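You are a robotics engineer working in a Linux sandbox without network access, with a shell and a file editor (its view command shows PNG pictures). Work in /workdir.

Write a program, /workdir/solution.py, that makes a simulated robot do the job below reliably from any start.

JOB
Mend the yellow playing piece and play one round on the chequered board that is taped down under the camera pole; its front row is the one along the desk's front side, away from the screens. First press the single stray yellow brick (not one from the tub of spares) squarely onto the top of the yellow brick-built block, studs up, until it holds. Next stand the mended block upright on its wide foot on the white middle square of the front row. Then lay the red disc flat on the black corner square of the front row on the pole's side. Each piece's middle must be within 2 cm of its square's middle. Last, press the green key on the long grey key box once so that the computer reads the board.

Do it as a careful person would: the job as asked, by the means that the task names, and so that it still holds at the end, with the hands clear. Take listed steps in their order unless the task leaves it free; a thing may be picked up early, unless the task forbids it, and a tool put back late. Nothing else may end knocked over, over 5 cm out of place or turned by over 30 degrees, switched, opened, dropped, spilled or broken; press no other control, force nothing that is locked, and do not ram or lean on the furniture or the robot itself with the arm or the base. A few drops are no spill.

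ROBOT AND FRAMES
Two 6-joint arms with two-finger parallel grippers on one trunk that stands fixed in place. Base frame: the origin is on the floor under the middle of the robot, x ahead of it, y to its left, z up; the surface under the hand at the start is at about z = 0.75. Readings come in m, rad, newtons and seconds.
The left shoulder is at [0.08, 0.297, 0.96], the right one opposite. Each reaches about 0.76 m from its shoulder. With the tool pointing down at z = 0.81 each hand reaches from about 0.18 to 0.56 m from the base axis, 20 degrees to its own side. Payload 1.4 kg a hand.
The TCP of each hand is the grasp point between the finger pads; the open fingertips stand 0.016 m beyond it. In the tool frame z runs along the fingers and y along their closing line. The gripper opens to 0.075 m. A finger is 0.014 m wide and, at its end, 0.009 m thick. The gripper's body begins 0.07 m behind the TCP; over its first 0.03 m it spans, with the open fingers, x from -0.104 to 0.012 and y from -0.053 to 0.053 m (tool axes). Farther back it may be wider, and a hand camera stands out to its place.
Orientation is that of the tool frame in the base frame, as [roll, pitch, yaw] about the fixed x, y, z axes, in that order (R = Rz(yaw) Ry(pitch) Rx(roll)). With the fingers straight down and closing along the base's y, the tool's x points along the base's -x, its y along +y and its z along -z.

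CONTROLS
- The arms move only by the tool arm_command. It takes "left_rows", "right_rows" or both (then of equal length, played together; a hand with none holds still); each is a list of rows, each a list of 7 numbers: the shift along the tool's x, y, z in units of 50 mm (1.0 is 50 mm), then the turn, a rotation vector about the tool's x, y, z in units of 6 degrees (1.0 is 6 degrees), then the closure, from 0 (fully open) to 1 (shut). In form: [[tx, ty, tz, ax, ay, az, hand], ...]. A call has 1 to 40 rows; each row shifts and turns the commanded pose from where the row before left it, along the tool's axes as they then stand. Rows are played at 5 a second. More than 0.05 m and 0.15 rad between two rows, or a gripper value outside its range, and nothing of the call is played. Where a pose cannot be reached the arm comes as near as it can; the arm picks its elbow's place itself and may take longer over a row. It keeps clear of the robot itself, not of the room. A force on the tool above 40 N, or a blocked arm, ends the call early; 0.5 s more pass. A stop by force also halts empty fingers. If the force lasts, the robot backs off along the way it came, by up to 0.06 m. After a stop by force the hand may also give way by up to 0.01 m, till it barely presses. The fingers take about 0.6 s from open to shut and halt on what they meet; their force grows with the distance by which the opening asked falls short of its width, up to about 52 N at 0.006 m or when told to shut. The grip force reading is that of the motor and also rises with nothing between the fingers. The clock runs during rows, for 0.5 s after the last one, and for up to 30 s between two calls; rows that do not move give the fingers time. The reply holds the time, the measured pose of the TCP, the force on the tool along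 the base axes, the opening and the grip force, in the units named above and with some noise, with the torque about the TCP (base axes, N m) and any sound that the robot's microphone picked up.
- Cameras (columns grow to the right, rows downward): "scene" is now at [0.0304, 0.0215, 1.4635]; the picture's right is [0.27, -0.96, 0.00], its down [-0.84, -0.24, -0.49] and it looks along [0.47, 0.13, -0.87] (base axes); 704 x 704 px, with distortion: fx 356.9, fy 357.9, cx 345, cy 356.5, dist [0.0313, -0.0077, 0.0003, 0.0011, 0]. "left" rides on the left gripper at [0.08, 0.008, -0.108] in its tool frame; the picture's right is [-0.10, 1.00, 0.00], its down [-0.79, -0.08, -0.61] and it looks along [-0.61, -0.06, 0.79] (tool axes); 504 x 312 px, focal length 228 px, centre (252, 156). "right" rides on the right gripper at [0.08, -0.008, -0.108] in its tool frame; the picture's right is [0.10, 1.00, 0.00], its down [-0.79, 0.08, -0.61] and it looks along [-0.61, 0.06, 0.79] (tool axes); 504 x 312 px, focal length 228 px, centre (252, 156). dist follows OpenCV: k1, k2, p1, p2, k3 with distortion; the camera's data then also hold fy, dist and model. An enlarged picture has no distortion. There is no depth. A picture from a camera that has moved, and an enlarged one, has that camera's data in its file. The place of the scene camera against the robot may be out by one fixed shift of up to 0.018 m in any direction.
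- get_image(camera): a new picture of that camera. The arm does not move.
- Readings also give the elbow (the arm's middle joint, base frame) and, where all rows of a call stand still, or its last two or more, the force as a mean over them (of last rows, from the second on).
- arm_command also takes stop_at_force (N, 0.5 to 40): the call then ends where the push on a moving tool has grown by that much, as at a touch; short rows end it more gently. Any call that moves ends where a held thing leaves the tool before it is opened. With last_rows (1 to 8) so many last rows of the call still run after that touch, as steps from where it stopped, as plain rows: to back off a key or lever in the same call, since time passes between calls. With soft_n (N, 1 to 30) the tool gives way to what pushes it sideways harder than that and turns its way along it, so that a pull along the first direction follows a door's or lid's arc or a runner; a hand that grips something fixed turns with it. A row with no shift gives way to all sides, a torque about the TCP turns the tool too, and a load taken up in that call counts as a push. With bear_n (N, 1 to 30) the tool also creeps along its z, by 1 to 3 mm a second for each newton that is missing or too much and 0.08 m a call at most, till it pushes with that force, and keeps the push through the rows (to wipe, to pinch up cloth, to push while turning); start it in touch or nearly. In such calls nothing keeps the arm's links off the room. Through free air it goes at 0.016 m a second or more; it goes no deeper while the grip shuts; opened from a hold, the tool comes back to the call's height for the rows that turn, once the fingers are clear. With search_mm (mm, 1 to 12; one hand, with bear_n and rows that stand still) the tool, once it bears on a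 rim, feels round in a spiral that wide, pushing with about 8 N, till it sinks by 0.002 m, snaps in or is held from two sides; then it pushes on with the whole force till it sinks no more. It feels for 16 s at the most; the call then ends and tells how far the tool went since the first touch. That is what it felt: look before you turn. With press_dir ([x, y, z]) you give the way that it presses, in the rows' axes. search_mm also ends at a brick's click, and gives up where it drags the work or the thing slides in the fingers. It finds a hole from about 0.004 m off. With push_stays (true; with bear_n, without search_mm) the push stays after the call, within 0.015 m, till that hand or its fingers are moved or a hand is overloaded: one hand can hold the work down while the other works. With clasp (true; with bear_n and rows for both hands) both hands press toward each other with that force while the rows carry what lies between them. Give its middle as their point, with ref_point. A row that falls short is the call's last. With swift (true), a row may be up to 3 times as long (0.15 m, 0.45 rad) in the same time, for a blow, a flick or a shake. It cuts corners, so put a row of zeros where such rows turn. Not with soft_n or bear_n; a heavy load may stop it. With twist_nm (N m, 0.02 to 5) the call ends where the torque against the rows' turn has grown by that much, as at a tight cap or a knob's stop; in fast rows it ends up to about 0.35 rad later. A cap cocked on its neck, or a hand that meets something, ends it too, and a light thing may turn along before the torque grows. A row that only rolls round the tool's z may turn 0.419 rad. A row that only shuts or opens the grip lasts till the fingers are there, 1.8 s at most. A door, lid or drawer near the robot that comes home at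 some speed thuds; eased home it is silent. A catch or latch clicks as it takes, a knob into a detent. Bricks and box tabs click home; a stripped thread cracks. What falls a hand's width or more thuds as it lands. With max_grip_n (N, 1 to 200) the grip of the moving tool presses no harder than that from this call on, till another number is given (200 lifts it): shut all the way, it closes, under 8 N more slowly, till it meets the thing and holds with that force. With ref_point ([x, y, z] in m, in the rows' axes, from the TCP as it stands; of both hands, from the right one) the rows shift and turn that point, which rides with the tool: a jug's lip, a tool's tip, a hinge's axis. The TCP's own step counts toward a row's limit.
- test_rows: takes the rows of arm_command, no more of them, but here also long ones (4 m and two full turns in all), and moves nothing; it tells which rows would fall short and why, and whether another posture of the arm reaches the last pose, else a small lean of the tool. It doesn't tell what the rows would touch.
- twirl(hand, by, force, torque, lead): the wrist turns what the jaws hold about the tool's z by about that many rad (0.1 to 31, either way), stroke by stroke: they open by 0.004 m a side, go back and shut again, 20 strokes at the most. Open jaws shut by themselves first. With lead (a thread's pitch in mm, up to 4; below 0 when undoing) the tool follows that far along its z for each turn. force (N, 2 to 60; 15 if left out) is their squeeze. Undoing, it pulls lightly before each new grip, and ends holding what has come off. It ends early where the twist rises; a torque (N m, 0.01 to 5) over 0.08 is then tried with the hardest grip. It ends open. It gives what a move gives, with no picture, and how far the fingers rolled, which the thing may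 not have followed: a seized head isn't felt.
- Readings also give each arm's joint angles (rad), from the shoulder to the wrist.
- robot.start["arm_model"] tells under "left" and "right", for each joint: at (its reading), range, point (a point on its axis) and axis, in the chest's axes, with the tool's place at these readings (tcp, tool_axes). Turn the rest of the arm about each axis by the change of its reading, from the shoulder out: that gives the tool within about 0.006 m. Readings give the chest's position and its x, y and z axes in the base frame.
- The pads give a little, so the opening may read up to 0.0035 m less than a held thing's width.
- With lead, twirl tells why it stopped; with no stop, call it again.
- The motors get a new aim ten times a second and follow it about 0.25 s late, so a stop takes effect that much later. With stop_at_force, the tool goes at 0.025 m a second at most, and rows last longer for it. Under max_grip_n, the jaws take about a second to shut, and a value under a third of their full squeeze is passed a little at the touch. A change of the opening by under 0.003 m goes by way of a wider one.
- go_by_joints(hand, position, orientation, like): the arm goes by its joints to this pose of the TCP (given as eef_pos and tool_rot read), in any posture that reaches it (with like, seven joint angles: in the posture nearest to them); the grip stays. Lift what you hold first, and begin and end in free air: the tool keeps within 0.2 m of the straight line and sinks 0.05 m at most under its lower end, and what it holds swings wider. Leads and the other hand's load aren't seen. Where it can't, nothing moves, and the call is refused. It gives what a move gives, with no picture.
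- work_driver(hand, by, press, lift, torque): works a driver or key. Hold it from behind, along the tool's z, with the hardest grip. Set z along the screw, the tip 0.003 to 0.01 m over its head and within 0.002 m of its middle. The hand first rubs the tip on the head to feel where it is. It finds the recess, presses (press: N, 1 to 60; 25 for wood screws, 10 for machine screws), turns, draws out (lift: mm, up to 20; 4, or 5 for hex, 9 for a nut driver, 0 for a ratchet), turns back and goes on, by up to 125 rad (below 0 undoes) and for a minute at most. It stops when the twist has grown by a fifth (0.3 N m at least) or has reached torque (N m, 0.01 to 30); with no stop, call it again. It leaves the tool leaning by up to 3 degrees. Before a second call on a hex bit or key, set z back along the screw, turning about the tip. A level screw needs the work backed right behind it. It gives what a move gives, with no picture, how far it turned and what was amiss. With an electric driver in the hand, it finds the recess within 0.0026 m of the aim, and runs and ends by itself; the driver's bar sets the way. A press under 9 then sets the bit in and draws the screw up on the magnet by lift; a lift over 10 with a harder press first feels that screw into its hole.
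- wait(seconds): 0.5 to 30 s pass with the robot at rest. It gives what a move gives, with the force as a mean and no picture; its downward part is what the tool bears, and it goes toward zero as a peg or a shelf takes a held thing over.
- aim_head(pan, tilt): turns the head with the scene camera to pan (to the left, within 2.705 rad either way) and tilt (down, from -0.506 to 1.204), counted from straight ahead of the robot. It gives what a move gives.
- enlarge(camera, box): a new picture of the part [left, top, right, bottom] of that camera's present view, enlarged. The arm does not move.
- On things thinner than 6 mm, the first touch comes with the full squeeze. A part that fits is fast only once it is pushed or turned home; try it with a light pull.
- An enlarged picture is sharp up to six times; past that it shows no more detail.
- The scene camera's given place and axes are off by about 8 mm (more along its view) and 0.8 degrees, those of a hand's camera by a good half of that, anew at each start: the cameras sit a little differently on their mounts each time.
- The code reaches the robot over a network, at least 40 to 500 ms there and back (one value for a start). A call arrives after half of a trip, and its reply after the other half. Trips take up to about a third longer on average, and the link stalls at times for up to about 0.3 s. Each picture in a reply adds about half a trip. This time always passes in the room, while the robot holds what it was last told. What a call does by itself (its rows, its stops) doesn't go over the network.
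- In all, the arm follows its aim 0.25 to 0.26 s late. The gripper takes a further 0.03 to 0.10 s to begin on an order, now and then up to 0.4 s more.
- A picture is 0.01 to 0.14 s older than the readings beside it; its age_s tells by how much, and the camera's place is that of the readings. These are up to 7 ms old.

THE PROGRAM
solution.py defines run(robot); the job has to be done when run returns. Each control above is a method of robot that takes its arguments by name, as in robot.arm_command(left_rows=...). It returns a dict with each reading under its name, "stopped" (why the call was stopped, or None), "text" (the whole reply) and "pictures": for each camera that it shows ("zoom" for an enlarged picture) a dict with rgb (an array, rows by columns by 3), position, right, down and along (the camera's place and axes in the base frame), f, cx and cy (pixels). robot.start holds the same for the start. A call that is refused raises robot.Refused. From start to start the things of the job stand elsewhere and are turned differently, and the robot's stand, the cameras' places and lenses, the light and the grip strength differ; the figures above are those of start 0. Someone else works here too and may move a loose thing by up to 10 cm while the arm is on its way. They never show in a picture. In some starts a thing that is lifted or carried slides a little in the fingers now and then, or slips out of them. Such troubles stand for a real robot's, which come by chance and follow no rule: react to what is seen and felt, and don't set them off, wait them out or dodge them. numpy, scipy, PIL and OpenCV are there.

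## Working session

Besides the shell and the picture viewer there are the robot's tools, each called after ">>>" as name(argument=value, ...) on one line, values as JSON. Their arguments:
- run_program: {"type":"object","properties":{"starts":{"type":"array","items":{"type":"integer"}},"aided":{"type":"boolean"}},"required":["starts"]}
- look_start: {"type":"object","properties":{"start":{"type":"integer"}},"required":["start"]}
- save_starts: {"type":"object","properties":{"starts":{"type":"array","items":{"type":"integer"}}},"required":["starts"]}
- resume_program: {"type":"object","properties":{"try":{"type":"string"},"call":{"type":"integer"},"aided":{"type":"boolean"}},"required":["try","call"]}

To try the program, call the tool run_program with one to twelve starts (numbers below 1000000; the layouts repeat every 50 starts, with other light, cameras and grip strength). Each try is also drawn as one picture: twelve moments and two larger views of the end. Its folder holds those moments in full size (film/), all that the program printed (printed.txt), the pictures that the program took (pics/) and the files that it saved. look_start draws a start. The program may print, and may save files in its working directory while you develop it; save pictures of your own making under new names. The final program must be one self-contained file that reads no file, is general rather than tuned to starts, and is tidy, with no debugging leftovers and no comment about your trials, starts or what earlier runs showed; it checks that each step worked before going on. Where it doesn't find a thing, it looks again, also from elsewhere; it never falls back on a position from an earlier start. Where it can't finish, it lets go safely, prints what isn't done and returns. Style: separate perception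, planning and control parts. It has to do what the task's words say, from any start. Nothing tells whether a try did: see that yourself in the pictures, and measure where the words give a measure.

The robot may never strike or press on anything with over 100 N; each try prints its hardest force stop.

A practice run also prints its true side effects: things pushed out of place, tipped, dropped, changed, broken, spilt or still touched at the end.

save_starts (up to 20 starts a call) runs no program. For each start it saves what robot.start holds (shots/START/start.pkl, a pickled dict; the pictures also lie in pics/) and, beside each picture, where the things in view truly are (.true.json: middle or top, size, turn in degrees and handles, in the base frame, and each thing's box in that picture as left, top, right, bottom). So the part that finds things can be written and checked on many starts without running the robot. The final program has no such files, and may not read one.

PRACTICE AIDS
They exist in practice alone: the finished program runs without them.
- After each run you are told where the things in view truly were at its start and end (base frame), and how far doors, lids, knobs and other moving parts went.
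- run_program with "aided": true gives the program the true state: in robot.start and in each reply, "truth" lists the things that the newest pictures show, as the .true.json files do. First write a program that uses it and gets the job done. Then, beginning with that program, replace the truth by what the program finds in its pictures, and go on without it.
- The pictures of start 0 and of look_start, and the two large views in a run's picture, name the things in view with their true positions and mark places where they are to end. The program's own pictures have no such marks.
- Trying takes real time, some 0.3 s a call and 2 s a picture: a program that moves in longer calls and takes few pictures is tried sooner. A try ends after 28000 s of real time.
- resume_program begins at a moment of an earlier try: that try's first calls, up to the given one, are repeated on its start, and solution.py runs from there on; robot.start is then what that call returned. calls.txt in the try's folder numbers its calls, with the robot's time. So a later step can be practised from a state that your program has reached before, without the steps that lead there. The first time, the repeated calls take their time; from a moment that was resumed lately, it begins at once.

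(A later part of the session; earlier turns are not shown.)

```bash
cd /workdir; cat src/e_chain.py src/f_plan.py
```

```text
# ======================================================================================
# Planning
# ======================================================================================

MOVING_JOINTS = [0, 1, 3, 4, 5, 6]
JOINT_STIFFNESS = np.array([80, 80, 80, 10, 10, 10])      # N m / rad
FINGERS_DOWN = turn(Y * np.pi)


def tool_pose(position, yaw, lean=0.0):
    """Fingers down with the hand camera behind; a lean points the fingers forward."""
    return shift(position) @ turn(Z * yaw) @ turn(-Y * lean) @ FINGERS_DOWN


class Chain:
    """The kinematics of one arm: a turret, three parallel joints and two at the wrist."""

    def __init__(self, start, side):
        model = start["arm_model"][side]
        chest = frame(np.array(start["chest axes"]).T, start["chest position"])
        self.rest = np.array(model["at"])[MOVING_JOINTS]
        self.low, self.high = np.array(model["range"])[MOVING_JOINTS].T
        self.points = apply(chest, np.array(model["point"])[MOVING_JOINTS])
        self.axes = unit(np.array(model["axis"])[MOVING_JOINTS] @ chest[:3, :3].T)
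        self.tool = chest @ frame(np.array(model["tool_axes"]).T, model["tcp"])
        self.tool[:3, :3] = Rotation.from_matrix(self.tool[:3, :3]).as_matrix()
        self.turret, shoulder, elbow, forearm_end, hand_joint, roll_joint = self.points
        wrist = hand_joint + self.axes[4] * dot(roll_joint - hand_joint, self.axes[4])
        self.wrist_in_tool = apply(inverse(self.tool), wrist)
        outward, mirror = np.cross(self.axes[1], Z), -np.sign(self.axes[0, 2])
        self.senses = np.array([mirror, 1, 1, 1, mirror, mirror])
        flat = lambda vector: dot(vector, outward) + 1j * dot(vector, Z)
        self.shoulder = flat(shoulder - self.turret)
        self.wrist_link = flat(wrist - forearm_end) / flat(mirror * self.axes[4])
        self.hinge_length = np.linalg.norm(hand_joint - wrist)
        self.upper_arm, self.forearm = abs(flat(elbow - shoulder)), abs(flat(forearm_end - elbow))
        self.zero = self.rest - self.senses * self._link_angles(self.tool)

    def forward(self, angles):
        """The tool's pose and the Jacobian."""
        axes, origin = np.eye(3), np.zeros(3)
        places, directions = np.zeros((2, 6, 3))
        for i, (point, axis) in enumerate(zip(self.points, self.axes)):
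            places[i], directions[i] = axes @ point + origin, axes @ axis
            axes = axes @ rotation(axis * (angles[i] - self.rest[i]))
            origin = places[i] - axes @ point
        pose = frame(axes, origin) @ self.tool
        return pose, np.r_[np.cross(directions, pose[:3, 3] - places).T, directions.T]

    def _wrist(self, poses):
        """The wrist's place from the turret, the axis of the parallel joints and that of the wrist's hinge."""
        wrist = poses[..., :3, :3] @ self.wrist_in_tool + poses[..., :3, 3] - self.turret
        across = unit(np.cross(Z, wrist))
        return wrist, across, unit(np.cross(poses[..., :3, 2], across))

    def housings(self, poses):
        """The middles of the two motor housings at the wrist, for each tool pose."""
        wrist, across, hinge = self._wrist(poses)
        offsets = hinge * self.hinge_length, np.cross(hinge, across) * abs(self.wrist_link)
        return np.stack([self.turret + wrist + offset for offset in offsets], -2)

    def _link_angles(self, poses):
        wrist, across, hinge = self._wrist(poses)
        outward, back, camera_side = np.cross(across, Z), -poses[..., :3, 2], poses[..., :3, 0]
        flat = lambda vector: dot(vector, outward) + 1j * dot(vector, Z)
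        reach = flat(wrist) - self.wrist_link * flat(hinge) - self.shoulder
        cosine = (abs(reach) ** 2 - self.upper_arm ** 2 - self.forearm ** 2) / (2 * self.upper_arm * self.forearm)
        bend = np.arccos(np.clip(cosine, -1, 1))
        upper = np.angle(reach) + np.angle(self.upper_arm + self.forearm * np.exp(1j * bend))
        return np.stack([-np.arctan2(outward[..., 1], outward[..., 0]), -upper, bend,
                         upper - bend - np.angle(flat(hinge)), -np.arcsin(np.clip(dot(back, across), -1, 1)),
                         np.arctan2(dot(camera_side, np.cross(hinge, back)), -dot(camera_side, hinge))], -1)

    def solve(self, poses):
        """Joint angles for any number of tool poses; out of reach, the elbow is straight."""
        return self.senses * self._link_angles(poses) + self.zero

    def within_limits(self, pose):
        """The pose itself or, where it would take a joint to its end, one close by."""
        return self.forward(np.clip(self.solve(pose), self.low + 0.06, self.high - 0.06))[0]

    def slack(self, poses):
        """How far, in radians, the most cramped joint stays from its limit or from a straight elbow."""
        angles = self.solve(poses)
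        room = np.minimum(angles - self.low, self.high - angles)
        room[..., 2] = np.minimum(room[..., 2], (angles[..., 2] - self.zero[2] - 0.2) / 2)
        return room.min(-1)


FINGERTIP = 16 * MM                            # beyond the TCP
HOUSING_RADIUS = 56 * MM                       # of the motors at the wrist, with a margin
FINGER_PLAY = 7 * MM                           # left open on each side of a piece
TIP_HEIGHTS = {BRICK: 4.5 * MM, BLOCK: 15 * MM, MENDED: 19 * MM, DISC: 0.0}
LEANS = np.arange(-10, 56, 5) * DEG
ROUGH_LEANS, ROUGH_SKEWS = np.arange(-30, 56, 10) * DEG, steps_within(14 * DEG, 14 * DEG)
AMPLE_SLACK, AMPLE_ROOM = 0.35, 14 * MM
EASY_SPOT = (0.32, 0.1)
FAIR_MERIT = 0.8                               # of a transfer that needs no piece to be moved aside first
RIGHTING_TURN = 75 * DEG                       # as far as the gripper can tip a piece; it falls the rest of the way
PLACING_TOLERANCES = {MENDED: 12 * MM, DISC: 14 * MM}
BRICK_SEAT = shift(Z * BLOCK.height)

Obstacle = namedtuple("Obstacle", "pose size")
Grasp = namedtuple("Grasp", "hold axis width cost")          # hold: the piece's pose in the tool frame
Transfer = namedtuple("Transfer", "merit piece side grasp goal")

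ROBOT_FOOT = Obstacle(shift([0, 0, 0.75]), np.array([0.33, 1.0, 0.28]))      # the arms keep out of this box


def raised(tool, height):
    """A tool pose moved up. At the robot's foot, which overhangs the desk, it backs out along the fingers."""
    backs_out = tool[0, 3] < BLIND_STRIP + 10 * MM and tool[0, 2] < 0
    return shift(height * (tool[:3, 2] / tool[2, 2] if backs_out else Z)) @ tool


def gripper_points(opening):
    """Points on the outside of the fingers, the gripper's body and the hand camera, and on its line of sight."""
    edges = [((5, 0, 15), (8, 0, -50)), ((7, 9, 12), (8, 24, -50)),
             ((-5, 0, 15), (-96, 0, -48)), ((-7, 9, 12), (-96, 20, -48))]
    finger = np.concatenate([np.linspace(*edge, 8) for edge in edges]) * MM + Y * opening / 2
    body = list(itertools.product(np.linspace(-104, 12, 6), np.linspace(-53, 53, 5), (-65, -100)))
    camera = CORNERS * [20, 28, 12] @ rotation(-Y * 38 * DEG).T + [87, 0, -117]
    sight = np.linspace([25, 0, -34], [80, 0, -108], 6)
    return np.r_[finger, finger * [1, -1, 1], np.r_[body, camera, sight] * MM]


def piece_obstacles(piece, pose):
    boxes = piece.boxes or [(piece.middle, np.r_[2 * DISC_RADIUS, 2 * DISC_RADIUS, DISC_HEIGHT])]
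    return [Obstacle(pose @ shift(middle + Z * MM), size + Z * 2 * MM) for middle, size in boxes]


def board_obstacles(board, pole):
    """The pole with its flange, and the screens behind the board."""
    return [Obstacle(board @ shift(pole), np.array([0.022, 0.022, 1.0])),
            Obstacle(board @ shift(pole), np.array([0.045, 0.045, 0.05])),
            Obstacle(board @ shift([0.21, 0, 0]), np.array([0.2, 0.8, 1.0]))]


def key_box_obstacle(keys):
    return Obstacle(keys @ shift([0.076, 0, -0.02]), np.array([0.2, 0.08, 0.04]))


def clearance(chain, tools, points, obstacles):
    """For each tool pose, the least distance of the tool's points and the wrist from the obstacles,
    and of the points behind the fingers from the desk."""
    placed = np.concatenate([apply(tools, points), chain.housings(tools)], -2)
    radii = np.r_[np.zeros(len(points)), HOUSING_RADIUS, HOUSING_RADIUS]
    room = placed[..., np.flatnonzero(points[:, 2] < -45 * MM), 2].min(-1) - DESK_LEVEL
    for pose, size in obstacles:
        beyond = abs(apply(inverse(pose), placed)) - size / 2
        distance = np.linalg.norm(np.maximum(beyond, 0), axis=-1) + np.minimum(beyond.max(-1), 0)
        room = np.minimum(room, (distance - radii).min(-1))
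    return room


def comfort(chain, tools, opening, obstacles):
    """1 or more where the joints and the gripper have ample room, below 0 where they have none."""
    values = chain.slack(tools) / AMPLE_SLACK
    near = values > 0
    if near.any():
        room = clearance(chain, tools[near], gripper_points(opening), obstacles)
        values[near] = np.minimum(values[near], room / AMPLE_ROOM)
    return values


def grasps_of(piece, pose, rough):
    """The ways of pinching a resting piece, the tool leaning about its closing line.

    Rough ones lean far back or are a little askew, which is good enough for moving it aside.
    """
    tips = piece.bottom(pose) + (TIP_HEIGHTS[piece] if is_upright(pose) else 2 * MM)
    pinch = apply(pose, Z * max(piece.height / 2, piece.height - BRICK_SIZE[2]))
    contact = FINGERTIP - np.clip(piece.top(pose) - tips, 12 * MM, 20 * MM) / 2
    leans, skews = ROUGH_LEANS if rough else LEANS, ROUGH_SKEWS if rough and piece is not DISC else [0]
    for (axis, width), flip, lean, skew in itertools.product(piece.widths, (-1, 1), leans, skews):
        line = pose[:3, :3] @ axis
        if abs(line[2]) < 0.35:
            tool = tool_pose(pinch, heading(line) + flip * np.pi / 2 + skew, lean) @ shift(-Z * contact)
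            tool[2, 3] = tips + FINGERTIP * np.cos(lean) + 3 * MM * abs(np.sin(lean))
            yield Grasp(inverse(tool) @ pose, axis, width, 0.2 * abs(lean) + abs(skew))


def plan_transfer(chains, piece, pose, grasps, goals, costs, obstacles, goal_obstacles, tried):
    """The arm, the grasp and the goal with which a piece is moved most comfortably, or None.

    Of two that are about as good, it is the one less like the transfers that were tried before.
    """
    transfers = []
    for grasp in grasps:
        opening, to_tool = grasp.width + 2 * FINGER_PLAY, inverse(grasp.hold)
        for side, chain in chains.items():
            pick = comfort(chain, (pose @ to_tool)[None], opening, obstacles)[0]
            if pick > 0:
                place = comfort(chain, goals @ to_tool, opening - 4 * MM, goal_obstacles)
                merits = np.minimum(np.minimum(pick, place), 1) + 0.1 * (np.tanh(pick) + np.tanh(place))
                repeats = sum(old.side == side and old.grasp.hold[1, :3] @ grasp.hold[1, :3] > 0.8 for old in tried)
                merits = np.where(place > 0, merits - costs - grasp.cost - 0.1 * min(repeats, 3), -np.inf)
                if place.max() > 0:
                    transfers.append(Transfer(merits.max(), piece, side, grasp, goals[merits.argmax()]))
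    return max(transfers, key=lambda transfer: transfer.merit, default=None)


def goals_on_block(block):
    """The brick's two poses on top of the block."""
    return np.array([block @ BRICK_SEAT @ turn(Z * yaw) for yaw in (0, np.pi)]), 0.0


def goals_on_square(square, offsets):
    """Poses near a square's middle, and costs that grow with the distance from the first offset."""
    options = list(itertools.product(offsets, np.arange(0, 360, 15) * DEG))
    goals = np.array([square @ shift(offset) @ turn(Z * yaw) for offset, yaw in options])
    return goals, np.array([np.linalg.norm(offset - offsets[0]) / (80 * MM) for offset, _ in options])


def righted(pose):
    """A piece's attitude after it has been tipped towards upright."""
    axis = unit(np.cross(pose[:3, 2], Z)) if pose[2, 2] > -0.9 else pose[:3, 0]
    return turn(axis * RIGHTING_TURN) @ frame(pose[:3, :3])


def goals_on_desk(piece, attitude, spots):
    """Poses on free spots, and costs that favour the spots easiest to work at."""
    options = list(itertools.product(spots, np.arange(0, 360, 30) * DEG))
    goals = np.array([piece.resting(turn(Z * yaw) @ attitude, spot) for spot, yaw in options])
    return goals, np.array([3 * level_distance(spot, EASY_SPOT) for spot, _ in options])


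class Layout:
    """Where the things on the desk are, and the transfers that can be planned among them."""

    def __init__(self, chains):
        self.chains = chains
        self.board = self.pole = self.keys = None
        self.pieces, self.tried = {}, defaultdict(list)

    def after(self, transfer):
        """The layout that a transfer would leave."""
        layout = copy.copy(self)
        layout.pieces = {**self.pieces, transfer.piece: transfer.goal}
        return layout

    def displace(self, step):
        self.board, self.keys = step @ self.board, step @ self.keys
        self.pieces = {piece: step @ pose for piece, pose in self.pieces.items()}

    def obstacles(self, *left_out):
        fixed = [] if self.pole is None else board_obstacles(self.board, self.pole)
        if self.keys is not None and KEYS not in left_out:
            fixed.append(key_box_obstacle(self.keys))
        loose = [box for piece, pose in self.pieces.items() if piece not in left_out
                 for box in piece_obstacles(piece, pose)]
        return [ROBOT_FOOT, *fixed, *loose]

    def looks_of(self, piece):
        """A piece as a camera sees it, together with one of the same colour that lies close by."""
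        for other, pose in self.pieces.items():
            offset = inverse(self.pieces[piece]) @ pose
            if other is not piece and other.colour == piece.colour and np.linalg.norm(offset[:3, 3]) < 50 * MM:
                return piece.beside(other, offset)
        return piece

    def square(self, piece):
        """The middle of the square in the front row on which a piece belongs."""
        column = np.sign(self.pole[1]) if piece is DISC else 0
        return self.board @ shift([-SQUARE[0], column * SQUARE[1], 0])

    def is_placed(self, piece):
        pose = self.pieces.get(piece)
        return (pose is not None and is_upright(pose) and
                level_distance(pose[:3, 3], self.square(piece)[:3, 3]) < PLACING_TOLERANCES[piece])

    def free_spots(self, piece):
        """Spots in front of the board that are well away from the other pieces."""
        spots = apply(self.board, list(itertools.product(np.arange(-0.32, -0.17, 0.035), np.arange(-0.3, 0.16, 0.05),
                                                         [DESK_LEVEL - BOARD_LEVEL])))
        others = [pose[:3, 3] for other, pose in self.pieces.items() if other is not piece]
        return [spot for spot in spots if all(level_distance(spot, other) > 0.1 for other in others)]

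    def transfer(self, piece, goals, costs, *landing_on, rough=False):
        pose = self.pieces[piece]
        return plan_transfer(self.chains, piece, pose, grasps_of(piece, pose, rough), goals, costs,
                             self.obstacles(piece), self.obstacles(piece, *landing_on), self.tried[piece])

    def to_goal(self, piece):
        """The transfer of a piece to where it belongs: the brick on the block, the others on their squares."""
        if piece is BRICK and MENDED in self.pieces:
            return self.off_the_stack()
        if piece is BRICK:
            return self.transfer(BRICK, *goals_on_block(self.pieces[BLOCK]), BLOCK)
        apart = np.sign(self.pole[1]) * Y * (1 if piece is DISC else -1)
        offsets = np.array([3 * apart, 3 * apart - 6 * X, 6 * apart]) * MM
        return self.transfer(piece, *goals_on_square(self.square(piece), offsets))

    def off_the_stack(self):
        """The transfer to a free spot of a brick that is on the block already but may be loose."""
        brick = self.pieces[MENDED] @ BRICK_SEAT
        goals, costs = goals_on_desk(BRICK, frame(brick[:3, :3]), self.free_spots(BRICK))
        return plan_transfer(self.chains, BRICK, brick, grasps_of(BRICK, brick, False), goals, costs / 10,
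                             self.obstacles(MENDED), self.obstacles(), self.tried[BRICK])

    def to_free_spot(self, piece):
        """The transfer that moves a piece aside. One that has fallen over is tipped up on the way if it can be."""
        pose, spots = self.pieces[piece], self.free_spots(piece)
        attitudes = [frame(pose[:3, :3])] if is_upright(pose) else [righted(pose), frame(pose[:3, :3])]
        transfers = (self.transfer(piece, *goals_on_desk(piece, attitude, spots), rough=True) for attitude in attitudes)
        return next(filter(None, transfers), None)

    def next_transfer(self, piece):
        """The transfer of a piece to its goal or one that has to prepare for it, and whether it is the former."""
        involved = [other for other in (BRICK, BLOCK, MENDED) if other in self.pieces] if piece is BRICK else [piece]
        for other in involved:
            if not is_upright(self.pieces[other]) or other.bottom(self.pieces[other]) > DESK_LEVEL + 10 * MM:
                return self.to_free_spot(other), False
        merit = lambda transfer: -1 if transfer is None else min(transfer.merit, 1)
        direct = self.to_goal(piece)
        if merit(direct) < FAIR_MERIT:
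            moves = [move for move in map(self.to_free_spot, involved) if move is not None]
            prospects = [merit(self.after(move).to_goal(piece)) + 0.1 * merit(move) for move in moves]
            if moves and (direct is None or max(prospects) > merit(direct) + 0.3):
                return moves[np.argmax(prospects)], False
        return direct, True


def plan_key_press(chains, cap, obstacles):
    """The arm and the tool pose that put the shut fingertips on a key's cap."""
    options = list(itertools.product(np.arange(0, 360, 10) * DEG, LEANS[LEANS >= 0]))
    tools = np.array([tool_pose(cap, yaw, lean) @ shift([-3 * MM * bool(lean), 0, -FINGERTIP])
                      for yaw, lean in options])
    plans = []
    for side, chain in chains.items():
        values = comfort(chain, tools, 0, obstacles)
        merits = np.minimum(values, 1) + 0.1 * np.tanh(values) - 0.2 * np.array(options)[:, 1]
        merits -= 0.05 * abs(chain.solve(tools)[:, -1])
        plans.append((merits.max(), side, tools[merits.argmax()]))
    return max(plans, key=lambda plan: plan[0])


def straight_way(start, goal, step):
    """Poses on the line to a goal, a row apart."""
    way = difference(goal, start)
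    count = int(np.ceil(max(np.linalg.norm(way[:3]) / step, np.linalg.norm(way[3:]) / 0.1, 1)))
    return [displaced(start, way * (i + 1) / count) for i in range(count)]


def plan_route(chain, start, goal, points, obstacles):
    """Waypoints to a goal. They follow the joints, raised or drawn in as far as the obstacles ask."""
    shares = np.linspace(0, 1, int(abs(chain.solve(goal) - chain.solve(start)).max() / 0.06) + 3)
    direct = np.array([chain.forward(chain.solve(start) * (1 - s) + chain.solve(goal) * s)[0] for s in shares])
    direct[[0, -1]] = start, goal
    inward = unit((chain.turret - direct[:, :3, 3]) * [1, 1, 0]) * np.sqrt(np.sin(np.pi * shares).clip(0))[:, None]
    routes = []
    for lift, pull in sorted(itertools.product((0, 0.02, 0.05, 0.08), (0, 0.04, 0.08)), key=sum):
        route = direct.copy()
        heights = np.maximum([start[2, 3], goal[2, 3]], min(start[2, 3], goal[2, 3]) + lift)
        route[:, 2, 3] = np.interp(shares, [0, 1], heights)
        route[:, :3, 3] += inward * pull
        routes.append(route)
    room = lambda poses: np.array([clearance(chain, poses, points, obstacles).min(), 0.1 * chain.slack(poses).min()])
    wanted = np.minimum([25 * MM, 3 * MM], room(direct[[0, -1]]) - 2 * MM)
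    return [*max([*routes, direct], key=lambda route: np.minimum(room(route), wanted).sum()), goal]
```

```bash
cd /workdir; cat src/g_arm.py
```

```text
# ======================================================================================
# Control
# ======================================================================================

FULL_OPENING = 75 * MM
ROW_SHIFT, ROW_TURN = 50 * MM, 6 * DEG
DEAD_BANDS = np.array([0.012, 0.02, 0.02, 0.016, 0.014, 0.016])      # rad that a command turns before its joint does
TOUCH_FORCE = 1.1                              # N; just more than the joints' friction varies


class Setback(Exception):
    """A step went wrong; after a fresh look it can be tried again."""


def required(value, complaint):
    if value is None:
        raise Setback(complaint)
    return value


class Link:
    """The robot together with its latest readings."""

    def __init__(self, robot):
        self.robot = robot
        self.readings = robot.start

    def act(self, control, **arguments):
        try:
            self.readings = getattr(self.robot, control)(**arguments)
        except self.robot.Refused as refusal:
            raise Setback(f"{control} was refused: {refusal}") from refusal
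        return self.readings

    def heard(self, sound):
        return sound in self.readings.get("heard", "")

    def picture(self, camera, box=None):
        if box is None:
            return self.robot.get_image(camera=camera)["pictures"][camera]
        return self.robot.enlarge(camera=camera, box=[float(edge) for edge in box])["pictures"]["zoom"]


class Camera:
    """A camera whose `pose` and `hidden` solids the subclass supplies."""

    def __init__(self, link, name):
        self.link, self.name = link, name
        self.lens = link.robot.start["pictures"][name]

    def look(self, point=None, span=None, hidden=()):
        """The whole view or, if asked, an enlarged one of so much around a point."""
        box = None
        if point is not None:
            whole = View(self.lens, self.pose)
            half = np.clip(span * whole.scale_at(point) / whole.size[1], 1 / 6, 1) * whole.size / 2
            middle = np.clip(whole.project(point) + 0.5, half, whole.size - half)
            box = np.clip([middle - half, middle + half], 0, whole.size).ravel()
        return View(self.link.picture(self.name, box), self.pose, [*self.hidden, *hidden])


class HeadCamera(Camera):
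    """The scene camera on the robot's head."""

    hidden, tilt_error = (), 0.0

    def __init__(self, link):
        super().__init__(link, "scene")
        self.offset, self.correction = np.eye(4), np.eye(4)        # of the head's place, of the camera's mount

    @property
    def pose(self):
        return self.offset @ View.stated_pose(self.lens) @ self.correction

    def aim(self, pan, tilt):
        self.link.act("aim_head", pan=pan, tilt=tilt)
        self.lens = self.link.picture(self.name)

    def calibrate(self, board):
        """Corrects the camera's pose so that a board it has seen lies level and at its known height."""
        seen_from = self.pose
        fix = turned_about(np.eye(4), np.cross(board[:3, 2], Z), seen_from[:3, 3])
        fix = shift(seen_from[:3, 2] * (BOARD_LEVEL - (fix @ board)[2, 3]) / seen_from[2, 2]) @ fix
        self.correction = self.correction @ inverse(seen_from) @ fix @ seen_from
        return fix @ board


class HandCamera(Camera):
    """The camera on a gripper, its mount calibrated against the fingers."""

    tilt_error = 4 * DEG

    def __init__(self, arm):
        super().__init__(arm.link, arm.side)
        self.arm = arm
        self.mount = calibrate_mount(self.lens, arm.pose, arm.opening)

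    @property
    def pose(self):
        return self.arm.pose @ self.mount

    @property
    def hidden(self):
        return gripper_solids(self.arm.pose, self.arm.opening)


class Arm:
    """One arm with its gripper and hand camera."""

    def __init__(self, link, side):
        self.link, self.side = link, side
        self.chain = Chain(link.robot.start, side)
        self.command, self.closure = self.pose, 0.0
        self.camera = HandCamera(self)
        self.run_lag, self.free_force = None, 0.0

    def _reading(self, name):
        return np.array(self.link.readings[f"{self.side}_{name}"], float)

    @property
    def pose(self):
        return frame(Rotation.from_euler("xyz", self._reading("tool_rot")).as_matrix(), self._reading("eef_pos"))

    @property
    def opening(self):
        return float(self._reading("opening"))

    @property
    def jacobian(self):
        return self.chain.forward(self._reading("joint angles")[MOVING_JOINTS])[1]

    @property
    def lag(self):
        """The step from the tool to its command."""
        return difference(self.command, self.pose)

    @property
    def force(self):
        """The upward force on the tool, with the joints' friction in it."""
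        averaged = f"{self.side}_mean force" in self.link.readings
        return self._reading("mean force" if averaged else "wrist_force")[2]

    @property
    def push(self):
        """The force with which the tool has come to press down since the last run-in."""
        return self.force - self.free_force

    def follow(self, poses, opening=None, **options):
        """Plays one row to each pose."""
        if opening is not None:
            self.closure = float(np.clip(1 - opening / FULL_OPENING, 0, 1))
        for first in range(0, len(poses), 40):
            way = [self.command, *poses[first:first + 40]]
            steps = [inverse(a) @ b for a, b in zip(way, way[1:])]
            rows = [np.r_[step[:3, 3] / ROW_SHIFT, rotvec(step[:3, :3]) / ROW_TURN, self.closure].tolist()
                    for step in steps]
            reply = self.link.act("arm_command", **{f"{self.side}_rows": rows}, **options)
            self.command = way[-1]
            if reply["stopped"] or "out of reach" in reply["text"]:
                self.command, self.run_lag = self.pose, None
                raise Setback(reply["stopped"] or f"the {self.side} arm cannot go there")

    def move(self, *goals, step=25 * MM, **options):
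        """Goes in straight lines from goal to goal and comes to rest."""
        poses = [self.command]
        for goal in goals:
            poses += straight_way(poses[-1], goal, step)
        self.follow(poses[1:] + poses[-1:] * 2, **options)

    def travel(self, goal, obstacles, load=np.zeros((0, 3)), **options):
        """Goes to a goal, keeping the gripper and the corners of its load clear of the obstacles."""
        points, self.run_lag = np.r_[gripper_points(self.opening), load], None
        self.move(*plan_route(self.chain, self.command, goal, points, obstacles), step=35 * MM, **options)

    def rise(self, height, step=10 * MM):
        """Goes up from where the tool is, past the joints' friction and clear of their limits."""
        way = straight_way(self.command, raised(self.pose, height + 5 * MM), step)
        self.follow([self.chain.within_limits(pose) for pose in way + way[-1:] * 2])

    def sink(self, depth, step=5 * MM):
        self.move(shift(-Z * depth) @ self.command, step=step)

    def set_opening(self, opening, **options):
        self.follow([self.command] * 2, opening=opening, **options)

    def let_go(self):
        """Opens the fingers a little if they are shut on something."""
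        if self.closure == 1 and self.opening > 2 * MM:
            self.set_opening(self.opening + FINGER_PLAY + 2 * MM)

    def run_in(self, goal, tolerance=2 * MM, tries=2):
        """Comes to rest on a goal, every joint arriving from the same side as in a move straight down.
        The joints' friction then leaves a steady lag, which the command makes up for."""
        gain = 0.55
        if self.run_lag is None:
            self.move(displaced(shift(Z * 4 * MM) @ goal, self.lag), step=15 * MM)
            self.run_lag, gain = self.lag, 1.0
        rates = np.linalg.solve(self.jacobian, np.r_[-Z, 0, 0, 0])
        sides = np.where(abs(rates) > 0.3, np.sign(rates), 1)
        retreat = -self.jacobian @ (rates * 6 * MM + sides * DEAD_BANDS)
        retreat[2] = max(retreat[2], 10 * MM)
        for _ in range(tries):
            aim = displaced(goal, self.run_lag)
            self.move(*(displaced(aim, retreat * share) for share in (1, 1, 0.6, 0.3, 0.1, 0)))
            self.run_lag, gain = self.run_lag + gain * (self.lag - self.run_lag), 0.55
            miss = difference(goal, self.pose)
            if np.hypot(*miss[:2]) < tolerance and abs(miss[2]) < 2 * MM and np.linalg.norm(miss[3:]) < 1 * DEG:
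                break
        self.free_force = self.force

    def touch_down(self, limit):
        """After a run-in, sinks by small steps until the tool bears lightly on something, and eases off again.
        The load is judged both from the force reading and from the stretch of the joints' springs."""
        free_lag, stiffness = self.lag[2], 1 / (self.jacobian[2] ** 2 / JOINT_STIFFNESS).sum()
        for _ in np.arange(0, limit, MM):
            self.sink(MM)
            stretch = free_lag - self.lag[2]
            if (self.push + stiffness * stretch) / 2 > TOUCH_FORCE:
                return self.sink(-stretch)
        raise Setback("the hand met nothing on its way down")

    def press(self, force):
        """Pushes straight down until a force is reached or a snap is heard, and eases off again.
        The joints' springs are stretched no other way."""
        touching = self.command
        for gain in (1, 0.7, 0.7, 0.7, 0.7):
            if self.push > force - 1.5:
                break
            torques = self.jacobian.T @ np.r_[-Z * (force - self.push) * gain, 0, 0, 0]
            self.move(displaced(self.command, self.jacobian @ (torques / JOINT_STIFFNESS)), step=10 * MM)
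            if self.link.heard("snap"):
                break
        self.move(touching, step=10 * MM)

    def tap(self, gap):
        """After a run-in, sinks by the gap and then by small steps until a key clicks. Returns whether one did."""
        for depth in [gap] + [2 * MM] * 8:
            self.sink(depth, step=3 * MM)
            if self.link.heard("click"):
                return True
        return False
```

```bash
cd /workdir; cat src/h_job.py
```

```text
LOOK_HEIGHT, CARRY_HEIGHT = 60 * MM, 35 * MM
FIRM_GRIP, GENTLE_GRIP = 200, 20                               # N
BRICK_FORCES = (14, 16, 17, 17)                                # N; bricks come apart under much more
KEY_FORCE = 5                                                  # N


class Carrier:
    """Picks up one piece with one arm, carries it and sets it down."""

    def __init__(self, arm, piece, grasp):
        self.arm, self.piece, self.grasp = arm, piece, grasp
        self.looks = piece                     # the shape that the camera looks for until the piece is held
        self.refuge = None                     # while the piece is held: where to set it down after a setback

    @property
    def pose(self):
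        """The pose of the piece in the fingers."""
        return self.arm.pose @ self.grasp.hold

    @property
    def holding(self):
        return self.refuge is not None and self.arm.opening > self.grasp.width - 5 * MM

    def tool_for(self, pose):
        return pose @ inverse(self.grasp.hold)

    def tool_over(self, pose):
        """The tool's pose from which the hand camera has the piece in good view."""
        return raised(self.tool_for(pose), LOOK_HEIGHT - TIP_HEIGHTS[self.piece] * is_upright(pose))

    def sight(self, pose, obstacles):
        """Brings the open fingers over the piece and returns its pose as the hand camera sees it."""
        arm, piece, tool = self.arm, self.piece, self.tool_over(pose)
        opening = self.grasp.width + 2 * FINGER_PLAY
        if not shows_tilt(piece, pose, (tool @ arm.camera.mount)[:3, 3]):
            beside = np.array([tool @ shift(Y * 90 * MM * side) for side in (-1, 1)])
            tool = beside[comfort(arm.chain, beside, opening, obstacles).argmax()]
        arm.travel(tool, obstacles, opening=opening)
        return required(sight_piece(arm.camera, self.looks, pose), f"the {piece.name} is not where it was")

    def track(self, pose):
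        return required(track_piece(self.arm.camera, self.looks, [pose]), f"the {self.piece.name} is not where it was")

    def straddle(self, pose):
        """Lowers the open fingers on either side of the piece, watching it. Returns its pose."""
        arm, piece = self.arm, self.piece
        up = piece.settled(pose, np.zeros(3))[2, :3]
        depth = ((piece.corners - apply(inverse(self.grasp.hold), Z * FINGERTIP)) @ up).max()
        arm.move(self.tool_over(pose))
        for _ in range(3):
            arm.run_in(self.tool_for(pose @ shift(up * (depth + 7 * MM))), 1.5 * MM)
            pose = self.track(pose)
            offset = (inverse(pose) @ self.pose)[:3, 3]
            miss = np.linalg.norm(np.cross(offset, up))
            if miss < 2.5 * MM:
                break
        if miss > FINGER_PLAY - 2 * MM:
            raise Setback(f"the fingers do not come over the {piece.name}")
        arm.sink(offset @ up)
        pose = self.track(pose)
        arm.sink(max((inverse(pose) @ self.pose)[:3, 3] @ up, 0))
        return pose

    def grip(self, pose, force):
        """Shuts the fingers on the piece that was sighted and returns its pose."""
        pose = self.straddle(pose)
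        self.arm.set_opening(0, max_grip_n=force)
        if abs(self.arm.opening - self.grasp.width) > 5 * MM:
            raise Setback(f"the fingers missed the {self.piece.name}")
        return pose

    def pick_up(self, pose, refuge=None):
        pose = self.grip(pose, FIRM_GRIP if self.piece is BRICK else GENTLE_GRIP)
        self.refuge = pose if refuge is None else refuge
        self.arm.rise(CARRY_HEIGHT)
        self.check_hold()

    def check_hold(self):
        """Measures anew how the piece sits in the fingers, where it may have slid."""
        if not self.holding:
            raise Setback(f"the {self.piece.name} slipped out of the fingers")
        hold = gauge_hold(self.arm.camera, self.arm.pose, self.piece, self.grasp)
        self.grasp = self.grasp._replace(hold=required(hold, f"the {self.piece.name} is askew in the fingers"))

    def carry_over(self, goal, obstacles, height=CARRY_HEIGHT):
        self.arm.travel(shift(Z * height) @ self.tool_for(goal), obstacles, apply(self.grasp.hold, self.piece.corners))
        self.check_hold()

    def set_down(self, goal, doubt=0.0):
        """Sets the piece down at a goal whose height may be off by `doubt`."""
        self.arm.run_in(self.tool_for(shift(Z * (6 * MM + doubt)) @ goal))
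        self.arm.touch_down(26 * MM + 2 * doubt)
        self.release()

    def release(self):
        self.refuge = None
        self.arm.let_go()
        self.arm.rise(LOOK_HEIGHT)

    def give_up(self, obstacles):
        """Sets a piece that is still held down on its refuge. The brick may have the block hanging from it."""
        self.arm.rise(20 * MM)
        if self.holding:
            self.arm.travel(raised(self.tool_for(self.refuge), 55 * MM), obstacles,
                            apply(self.grasp.hold, self.piece.corners))
            self.set_down(self.refuge, BLOCK.height + 5 * MM)
        else:
            self.release()


class Mender:
    """Sets the held brick on the block's studs and presses it home."""

    HOVER, TOLERANCE = 4.5 * MM, 0.8 * MM
    SIGHT_BIAS = 1.6 * MM                      # by which a block that the brick half hides is seen too high

    def __init__(self, carrier, block, seat):
        self.carrier, self.arm, self.block, self.seat = carrier, carrier.arm, block, seat
        self.correction = np.zeros(6)

    @property
    def gap(self):
        """The height of the brick over its seat."""
        return (inverse(self.block @ self.seat) @ self.carrier.pose)[2, 3]

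    def aim(self, height):
        """Where the brick should be at a height over its seat."""
        return self.block @ self.seat @ displaced(shift(Z * height), self.correction)

    def over_seat(self, height):
        return self.carrier.tool_for(self.aim(height))

    def track_block(self, *other_guesses):
        """Finds the block anew."""
        seen = track_piece(self.arm.camera, BLOCK, [self.block, *other_guesses], BRICK.placed(self.carrier.pose))
        sight = apply(required(seen, "the block is not where it was"), Z * BLOCK.height) - self.arm.camera.pose[:3, 3]
        self.block = shift(sight * self.SIGHT_BIAS / max(-sight[2], 0.4 * np.linalg.norm(sight))) @ seen

    def approach(self, obstacles):
        """Carries the brick to just beyond the block, where it hides less of it, and then over it."""
        beyond = -unit(self.over_seat(0)[:3, 0] * [1, 1, 0]) * 10 * MM
        self.carrier.carry_over(shift(beyond) @ self.block @ self.seat, obstacles, 25 * MM)
        seen = sight_piece(self.arm.camera, BLOCK, self.block, BRICK.placed(self.carrier.pose))
        self.block = required(seen, "the block is not where it was")
        self.arm.run_in(self.over_seat(12 * MM))
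        self.carrier.check_hold()
        self.track_block()

    def seat_brick(self):
        """Lowers the brick onto the block, again and again, until it lands squarely on the studs."""
        for slack in np.linspace(1, 1.7, 12):
            self.arm.run_in(self.over_seat(self.HOVER), 0.7 * MM, 3)
            self.track_block()
            if level_distance(self.aim(self.gap)[:3, 3], self.carrier.pose[:3, 3]) > slack * 1.2 * MM:
                continue
            self.arm.sink(self.gap + 2 * MM, step=2 * MM)
            seen = gauge_seat(self.arm.camera, self.carrier.pose, self.block, self.seat)
            self.block, offset = required(seen, "the block is not in sight")
            limits = np.array([3 * MM, 3 * MM, 0, 0, 0, 2 * DEG])
            self.correction -= 0.4 * np.clip(offset, -limits, limits)
            if np.hypot(*offset[:2]) < slack * self.TOLERANCE and abs(offset[5]) < slack * 1.5 * DEG:
                return
            self.arm.rise(8 * MM, step=5 * MM)
            self.carrier.check_hold()
            self.track_block()
        raise Setback("the brick does not sit on the studs")

    def holds(self):
        """Lifts the brick a little and looks whether the block comes along. If so, sets the two down as they stood."""
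        self.carrier.check_hold()
        standing = self.carrier.pose
        self.arm.rise(13 * MM, step=5 * MM)
        self.carrier.check_hold()
        self.track_block(self.carrier.pose @ inverse(self.seat))
        if self.gap > 3.5 * MM:
            return False
        self.carrier.set_down(standing)
        return True

    def press_home(self):
        """Seats the brick and presses it, harder each time, until it holds."""
        for force in BRICK_FORCES:
            self.seat_brick()
            self.arm.press(force)
            if self.holds():
                return
        raise Setback("the brick does not hold")


VIEWPOINTS = [(0.0, 1.0, 0.38), (0.5, 0.95, 0.38), (-0.5, 0.95, 0.38), (0.0, 1.2, 0.25)]   # pan, tilt, hands' y
STRIP_VIEWPOINTS = [("left", 0.2), ("left", 0.04), ("right", -0.2), ("right", -0.04)]      # arm, hand's y
HEAD_ERROR = 45 * MM                           # a piece that is farther from where the head saw it has been moved
MOST_STEPS = 24


class Job:
    """Looks at the desk, does the first step that is still open, and looks again."""

    def __init__(self, robot):
        self.link = Link(robot)
        self.head = HeadCamera(self.link)
        self.arms = {side: Arm(self.link, side) for side in ("left", "right")}
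        self.layout = Layout({side: arm.chain for side, arm in self.arms.items()})
        self.carrier = None
        self.brick_holds = self.key_pressed = False
        self.stack_is_askew = False            # a hand has not found the brick on the block as neatly as the head had
        self.laid = set()                      # the pieces that were set down on the board, not dropped there

    def park(self, aside=VIEWPOINTS[0][2], leaving=None):
        """Takes the hands up and out of the head camera's way."""
        for arm in self.arms.values():
            y = np.sign(arm.chain.turret[1]) * aside
            goal = tool_pose([0.26, y, 0.97], np.arctan2(y - arm.chain.turret[1], 0.2))
            if arm.side != leaving and np.linalg.norm(difference(goal, arm.command)) > 0.01:
                arm.travel(goal, self.layout.obstacles())

    def head_views(self, viewpoints=VIEWPOINTS):
        for pan, tilt, aside in viewpoints:
            self.park(aside)
            self.head.aim(pan, tilt)
            yield self.head

    def strip_views(self):
        """Has the hand cameras look along the robot's foot."""
        for side, y in STRIP_VIEWPOINTS:
            self.park(leaving=side)
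            self.arms[side].travel(tool_pose([0.26, y, 0.88], -np.sign(y) * np.pi / 2), self.layout.obstacles(),
                                   opening=FULL_OPENING)
            yield self.arms[side].camera

    def search(self, find, complaint):
        """What `find` gives from the first of the head's viewpoints at which it gives anything."""
        finds = (find(camera) for camera in self.head_views())
        return required(next((found for found in finds if found is not None), None), complaint)

    def survey(self):
        """Finds the board, its front row, the pole and the green key."""
        layout = self.layout
        board = self.head.calibrate(self.search(find_taped_board, "the taped board was not found"))
        layout.keys = self.search(find_green_key, "the green key was not found")
        layout.board = facing_front(board, layout.keys)
        layout.pole = self.search(lambda camera: find_pole(camera.look(), layout.board), "the pole was not found")

    def inspect(self):
        """Finds the loose pieces as they lie now, from as many viewpoints as it takes."""
        priors, fits = {(BRICK, BLOCK, DISC): 0}, []
        if self.layout.tried[BRICK] and not self.stack_is_askew:
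            priors[MENDED, DISC] = 50 if self.brick_holds else -10
        self.stack_is_askew = False
        for find, cameras, wanted in ((find_pieces, self.head_views(VIEWPOINTS[:1]), in_plain_sight),
                                      (find_pieces, self.strip_views(), in_blind_strip),
                                      (find_pieces, self.head_views(VIEWPOINTS[1:]), in_plain_sight),
                                      (find_heap, self.head_views(), in_plain_sight)):
            for camera in cameras:
                fits += find(camera, self.layout.board, wanted)
                pieces = explain_fits(fits, priors)
                if pieces is not None:
                    self.layout.pieces = pieces
                    self.brick_holds &= MENDED in pieces
                    return
        raise Setback("not all of the pieces were found")

    def align(self, expected, sighted):
        """Shifts all that the head has seen and will see toward where a hand found a piece. Returns the shift."""
        miss = difference(sighted, expected)[:3] * (X + Y)
        step = shift(0.6 * miss * (np.linalg.norm(miss) < HEAD_ERROR))
        self.head.offset = step @ self.head.offset
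        self.layout.displace(step)
        return step

    def work_on(self, piece):
        """Takes a piece to its goal or, where that needs preparing, moves a piece aside."""
        layout = self.layout
        transfer, final = layout.next_transfer(piece)
        required(transfer, f"the {piece.name} cannot be taken to its place")
        layout.tried[transfer.piece].append(transfer)
        self.laid.discard(transfer.piece)
        self.park(leaving=transfer.side)
        self.carrier = Carrier(self.arms[transfer.side], transfer.piece, transfer.grasp)
        if transfer.piece not in layout.pieces:
            return self.prove_stack(transfer)
        self.carrier.looks = layout.looks_of(transfer.piece)
        pose = self.carrier.sight(layout.pieces[transfer.piece], layout.obstacles())
        goal = self.align(layout.pieces[transfer.piece], pose) @ transfer.goal
        carry = self.move_aside if not final else self.mend if piece is BRICK else self.place
        carry(pose, goal)

    def move_aside(self, pose, goal):
        """Takes a piece to a free spot. There the desk will seem to the hand about as slanted as it does here."""
        carrier = self.carrier
        goal = turned_about(goal, carrier.piece.slant(pose), goal[:3, 3])
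        carrier.pick_up(pose, goal)
        carrier.carry_over(goal, self.layout.obstacles(carrier.piece))
        carrier.set_down(goal, 20 * MM)

    def mend(self, pose, goal):
        block = self.layout.pieces[BLOCK]
        self.carrier.pick_up(pose)
        mender = Mender(self.carrier, block, inverse(block) @ goal)
        mender.approach(self.layout.obstacles(BRICK))
        mender.press_home()
        self.brick_holds = True

    def prove_stack(self, transfer):
        """Takes hold of the brick where it is on the block, and presses it home unless it holds already."""
        grasp = transfer.grasp._replace(hold=transfer.grasp.hold @ inverse(BRICK_SEAT))
        stack = Carrier(self.carrier.arm, MENDED, grasp)
        try:
            block = stack.grip(stack.sight(self.layout.pieces[MENDED], self.layout.obstacles()), FIRM_GRIP)
        except Setback:
            self.stack_is_askew = True
            raise
        self.carrier.refuge = transfer.goal
        mender = Mender(self.carrier, block, BRICK_SEAT)
        if not mender.holds():
            mender.press_home()
        self.brick_holds = True

    def place(self, pose, goal):
        """Takes a piece to the board and sets it down on it as the hand camera sees it."""
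        carrier, piece, board = self.carrier, self.carrier.piece, self.layout.board
        on_board = inverse(board) @ goal
        others = [solid for other, place in self.layout.pieces.items() if other is not piece
                  for solid in other.placed(place)]
        carrier.pick_up(pose)
        carrier.carry_over(goal, self.layout.obstacles(piece))
        for spreads in ((15, 20, 25, 30, 30), (6, 15)):
            view = carrier.arm.camera.look(hidden=piece.placed(carrier.pose) + others)
            board = required(fit_board(view, board, np.array(spreads) * MM), "the hand camera does not see the board")
            carrier.arm.move(carrier.tool_for(shift(Z * 25 * MM) @ board @ on_board))
        carrier.check_hold()
        carrier.set_down(board @ on_board)
        self.laid.add(piece)

    def press_key(self):
        layout = self.layout
        layout.keys = keys = self.search(find_green_key, "the green key was not found")
        merit, side, tool = plan_key_press(layout.chains, apply(keys, Z * KEY_HEIGHT), layout.obstacles(KEYS))
        if merit < 0:
            raise Setback("the green key is out of reach")
        arm, on_keys = self.arms[side], inverse(keys) @ tool
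        arm.travel(shift(Z * LOOK_HEIGHT) @ tool, layout.obstacles(), opening=0, max_grip_n=GENTLE_GRIP)
        for height in np.array([30, 10, 10, 10, 10]) * MM:
            keys = required(sight_keys(arm.camera, keys), "the green key is not where it was")
            offset = (inverse(keys) @ arm.pose - on_keys)[:3, 3]
            if np.hypot(*offset[:2]) < 3.5 * MM and offset[2] < 18 * MM:
                break
            arm.run_in(keys @ shift(Z * height) @ on_keys)
        else:
            raise Setback("the fingertips do not come over the green key")
        self.key_pressed = arm.tap(offset[2])
        if not self.key_pressed:
            raise Setback("the green key did not click")
        arm.press(KEY_FORCE)
        arm.rise(LOOK_HEIGHT + 20 * MM)

    def open_steps(self):
        """The steps that are not done, each with the call that does it."""
        placed = set(filter(self.layout.is_placed, self.laid))
        steps = [("press the brick onto the block", lambda: self.work_on(BRICK), self.brick_holds),
                 ("stand the block on its square", lambda: self.work_on(MENDED), MENDED in placed),
                 ("lay the disc on its square", lambda: self.work_on(DISC), DISC in placed),
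                 ("press the green key", self.press_key, self.key_pressed)]
        return [(name, call) for name, call, done in steps if not done]

    def recover(self):
        """Sets down anything held and lifts the hands off the desk."""
        if self.carrier is not None and self.carrier.refuge is not None:
            self.carrier.give_up(self.layout.obstacles(self.carrier.piece))
        for arm in self.arms.values():
            arm.let_go()
            if arm.pose[2, 3] < DESK_LEVEL + 0.08:
                arm.rise(LOOK_HEIGHT)

    def advance(self):
        """Does the first step that is still open. Returns whether there is more to do."""
        self.recover()
        if self.layout.pole is None:
            self.survey()
        self.inspect()
        steps = self.open_steps()
        if not steps or self.key_pressed:
            return False
        steps[0][1]()
        return True

    def withdraw(self):
        self.recover()
        self.park()


def persist(action, rounds):
    """Repeats an action, through setbacks, until it has no more to do or the rounds are used up."""
    for _ in range(rounds):
        try:
            if not action():
                return
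        except Setback as setback:
            print(f"Setback: {setback}")


def run(robot):
    job = Job(robot)
    persist(job.advance, MOST_STEPS)
    persist(job.withdraw, 3)
    left = [name for name, _ in job.open_steps()]
    print("Not done: " + "; ".join(left) if left else "All steps are done.")
```

```bash
cd /workdir; cat dev/t50.py; cat dev/mk.sh; ls runs 2>/dev/null | tail -20; ls; cat dev/lib50.py; cat dev/t52.py
```

```text
# run-in statistics: how far each move of a run-in ends from where it was meant to (z), by caller
import sys,pickle,glob,re,numpy as np
exec(''.join(open(f).read() for f in sorted(glob.glob('/workdir/src/*.py'))))
np.set_printoptions(precision=1,suppress=True,linewidth=200)
rows=[]
for n in sys.argv[1:]:
  for d in sorted(glob.glob('/workdir/runs/%03d_start*'%int(n))):
    try: D=pickle.load(open(d+'/log.pkl','rb'))
    except Exception: continue
    tags=[l.split()[2] for l in open(d+'/trace.txt') if l.startswith('  m')]
    S=D['start']; P=lambda r,s:frame(Rotation.from_euler('xyz',r[s+'_tool_rot']).as_matrix(),r[s+'_eef_pos'])
    cmd={s:P(S,s) for s in('left','right')}; ch={s:Chain(S,s) for s in cmd}; lag={s:np.zeros(6) for s in cmd}
    M=[l for l in D['log'] if l['kind']=='move' and l['control']=='arm_command']
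    if len(M)!=len(tags): print('mismatch',d); continue
    prev=None
    for l,t in zip(M,tags):
        s='left' if 'left_rows' in l['args'] else 'right'
        for row in l['args'][s+'_rows']: cmd[s]=cmd[s]@frame(rotation(np.array(row[3:6])*ROW_TURN),np.array(row[:3])*ROW_SHIFT)
        p=P(l['r'],s)
        if l['r']['stopped'] or 'out of reach' in l['r']['text']: cmd[s]=p
        new=difference(cmd[s],p)
        k=k+1 if prev==t else 0
        J=ch[s].forward(np.array(l['r'][s+'_joint angles'])[MOVING_JOINTS])[1]
        rows.append((d.split('/')[-1],t,k,(lag[s]-new)*1e3,new*1e3,p[:3,3]*1e3,abs(J[2])@DEAD_BANDS*1e3))
        lag[s]=new; prev=t
pickle.dump(rows,open('/workdir/dev/t50.pkl','wb'))
import collections
G=collections.defaultdict(list)
for r in rows:
    if r[1].startswith('run_in') or r[1].startswith('place') or 'carry_over' in r[1]: G[r[1],min(r[2],2)].append(r)
for k,v in sorted(G.items()):
    z=np.array([r[3][2] for r in v]); L=np.array([r[4][2] for r in v]); xy=np.array([np.hypot(*r[3][:2]) for r in v])
    print(k,len(v),'dz',np.percentile(z,[0,5,50,95,100]),'lag z',np.percentile(L,[0,50,100]),'dxy',np.percentile(xy,[50,95,100]),'band',np.percentile([r[6] for r in v],[0,50,100]))
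#!/bin/bash
# mk.sh [experiment] : builds solution.py (with the logger)
cd /workdir; cat src/*.py ${1:+dev/rs.py dev/$1} dev/logx.py > solution.py; python3 -c "import ast;ast.parse(open('solution.py').read())"
045_start88
045_start89
046_start40
046_start41
046_start42
046_start43
046_start44
046_start45
046_start46
046_start47
046_start48
046_start49
047_start47
047_start49
048_start49
049_start49
050_start49
051_start49
052_start49
053_start49
dev
old
pics
runs
shots
solution.py
src
start0
import sys,pickle,glob,re,numpy as np
exec(''.join(open(f).read() for f in sorted(glob.glob('/workdir/src/*.py'))))
np.set_printoptions(precision=2,suppress=True,linewidth=200)
def load(n,s): return pickle.load(open('/workdir/runs/%03d_start%d/log.pkl'%(n,s),'rb'))
def pics(D): return [l for l in D['log'] if l['kind']=='pic']
def mkview(l):
    v=View.__new__(View); v.__dict__.update(l['view']); v.rgb=cv2.imdecode(l['view']['rgb'],1)
    v.open=np.unpackbits(l['view']['open'])[:v.rgb.shape[0]*v.rgb.shape[1]].reshape(v.rgb.shape[:2]).astype(np.float32); return v
def desc(T): return np.r_[T[:3,3]*1e3,np.degrees([-T[1,2],T[0,2],heading(T[:3,0])])]
def draw(v,shape,T,k=3,col=(255,0,0),box=None):
    im=cv2.resize(v.rgb,None,fx=k,fy=k,interpolation=cv2.INTER_CUBIC)
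    if T is not None:
      for u in v.project(apply(T,shape.visible_edges(T,v.origin)[0])): cv2.circle(im,tuple(np.round(((u+.5)*k-.5)*16).astype(int)),18,col,-1,cv2.LINE_AA,4)
    return im if box is None else im[box[1]*k:box[3]*k,box[0]*k:box[2]*k]
def save(ims,cols,f='/workdir/dev/m1.png'):
    h=max(i.shape[0] for i in ims); w=max(i.shape[1] for i in ims); R=-(-len(ims)//cols); W=np.zeros((R*h,cols*w,3),np.uint8)
    for i,im in enumerate(ims): W[i//cols*h:i//cols*h+im.shape[0],i%cols*w:i%cols*w+im.shape[1]]=im
    cv2.imwrite(f,W[...,::-1])
# gauge_hold on logged steep grasps, under variants of the scoring
exec(open('/workdir/dev/lib50.py').read())
CASES=[(34,73,40),(35,23,40),(40,17,45),(40,23,40),(44,23,40),(45,80,45),(45,82,50),(45,88,45),(47,49,40),(45,87,30),(45,89,30),(34,66,30),(34,75,30),(45,78,20),(45,79,-5)]
class Cam:
    def __init__(s,v): s.v=v
    def look(s,*a,**k): return s.v
ang=lambda H:np.degrees(np.arcsin((FINGERS_DOWN@H)[0,2]))
def data():
    for n,s,lean in CASES:
        for l in pics(load(n,s)):
            if l['tag']=='gauge_hold' and l['fits'] and l['fits'][0][2]=='MENDED':
                H=inverse(l['tool'])@l['fits'][0][1]; axis=X if abs(H[1,0])>0.7 else Y
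                H=squared(MENDED,H,axis); a=ang(H)
                if abs(a-lean)>12: continue
                H0=turned_about(H,Y*(lean-a)*DEG,Z*10*MM)
                if abs(ang(H0)-lean)>0.5: H0=turned_about(H,-Y*(lean-a)*DEG,Z*10*MM)
                yield (n,s,lean,'w32' if axis is X else 'w16'),mkview(l),l['tool'],Grasp(H0,axis,0,0)
DATA=list(data())
def test(name,piece=None):
    out=defaultdict(list)
    for key,v,tool,g in DATA:
        H=gauge_hold(Cam(v),tool,piece or MENDED,g); out[key].append(None if H is None else round(ang(H)-key[2],1))
    e=np.array([abs(x) for v in out.values() for x in v if x is not None])
    print('==',name,'rms %.2f max %.1f'%(np.sqrt((e**2).mean()),e.max()),'; '.join('%d:%d %d%s %s'%(*k,' '.join(map(str,v))) for k,v in out.items()))
if __name__=='__main__':
    test('now')
    _score=EdgeFitter.score; _search=EdgeFitter.search
    src=open('/workdir/src/b_shapes.py').read()
    for w in (0.2,0.35):
        G=dict(globals()); exec(src.replace('ring_edge(stud + Z * 1.8 * MM, 2.35 * MM, 16, Z)','ring_edge(stud + Z * 1.8 * MM, 2.35 * MM, 16, unit(Z+%f*circle(16)))'%w),G)
        test('ring %.2f'%w,G['MENDED'])
    import inspect
    s=open('/workdir/src/c_fit.py').read()
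    for ch in (0.3,0.45):
        G=dict(globals()); exec(s.replace("return max(results, key=lambda item: item[0])","return max(results, key=lambda item: (item[0]-%f)*len(self._edges(shape,item[1])[0]))"%ch),G)
        EdgeFitter.search=G['EdgeFitter'].search; test('sum %.2f'%ch)
```

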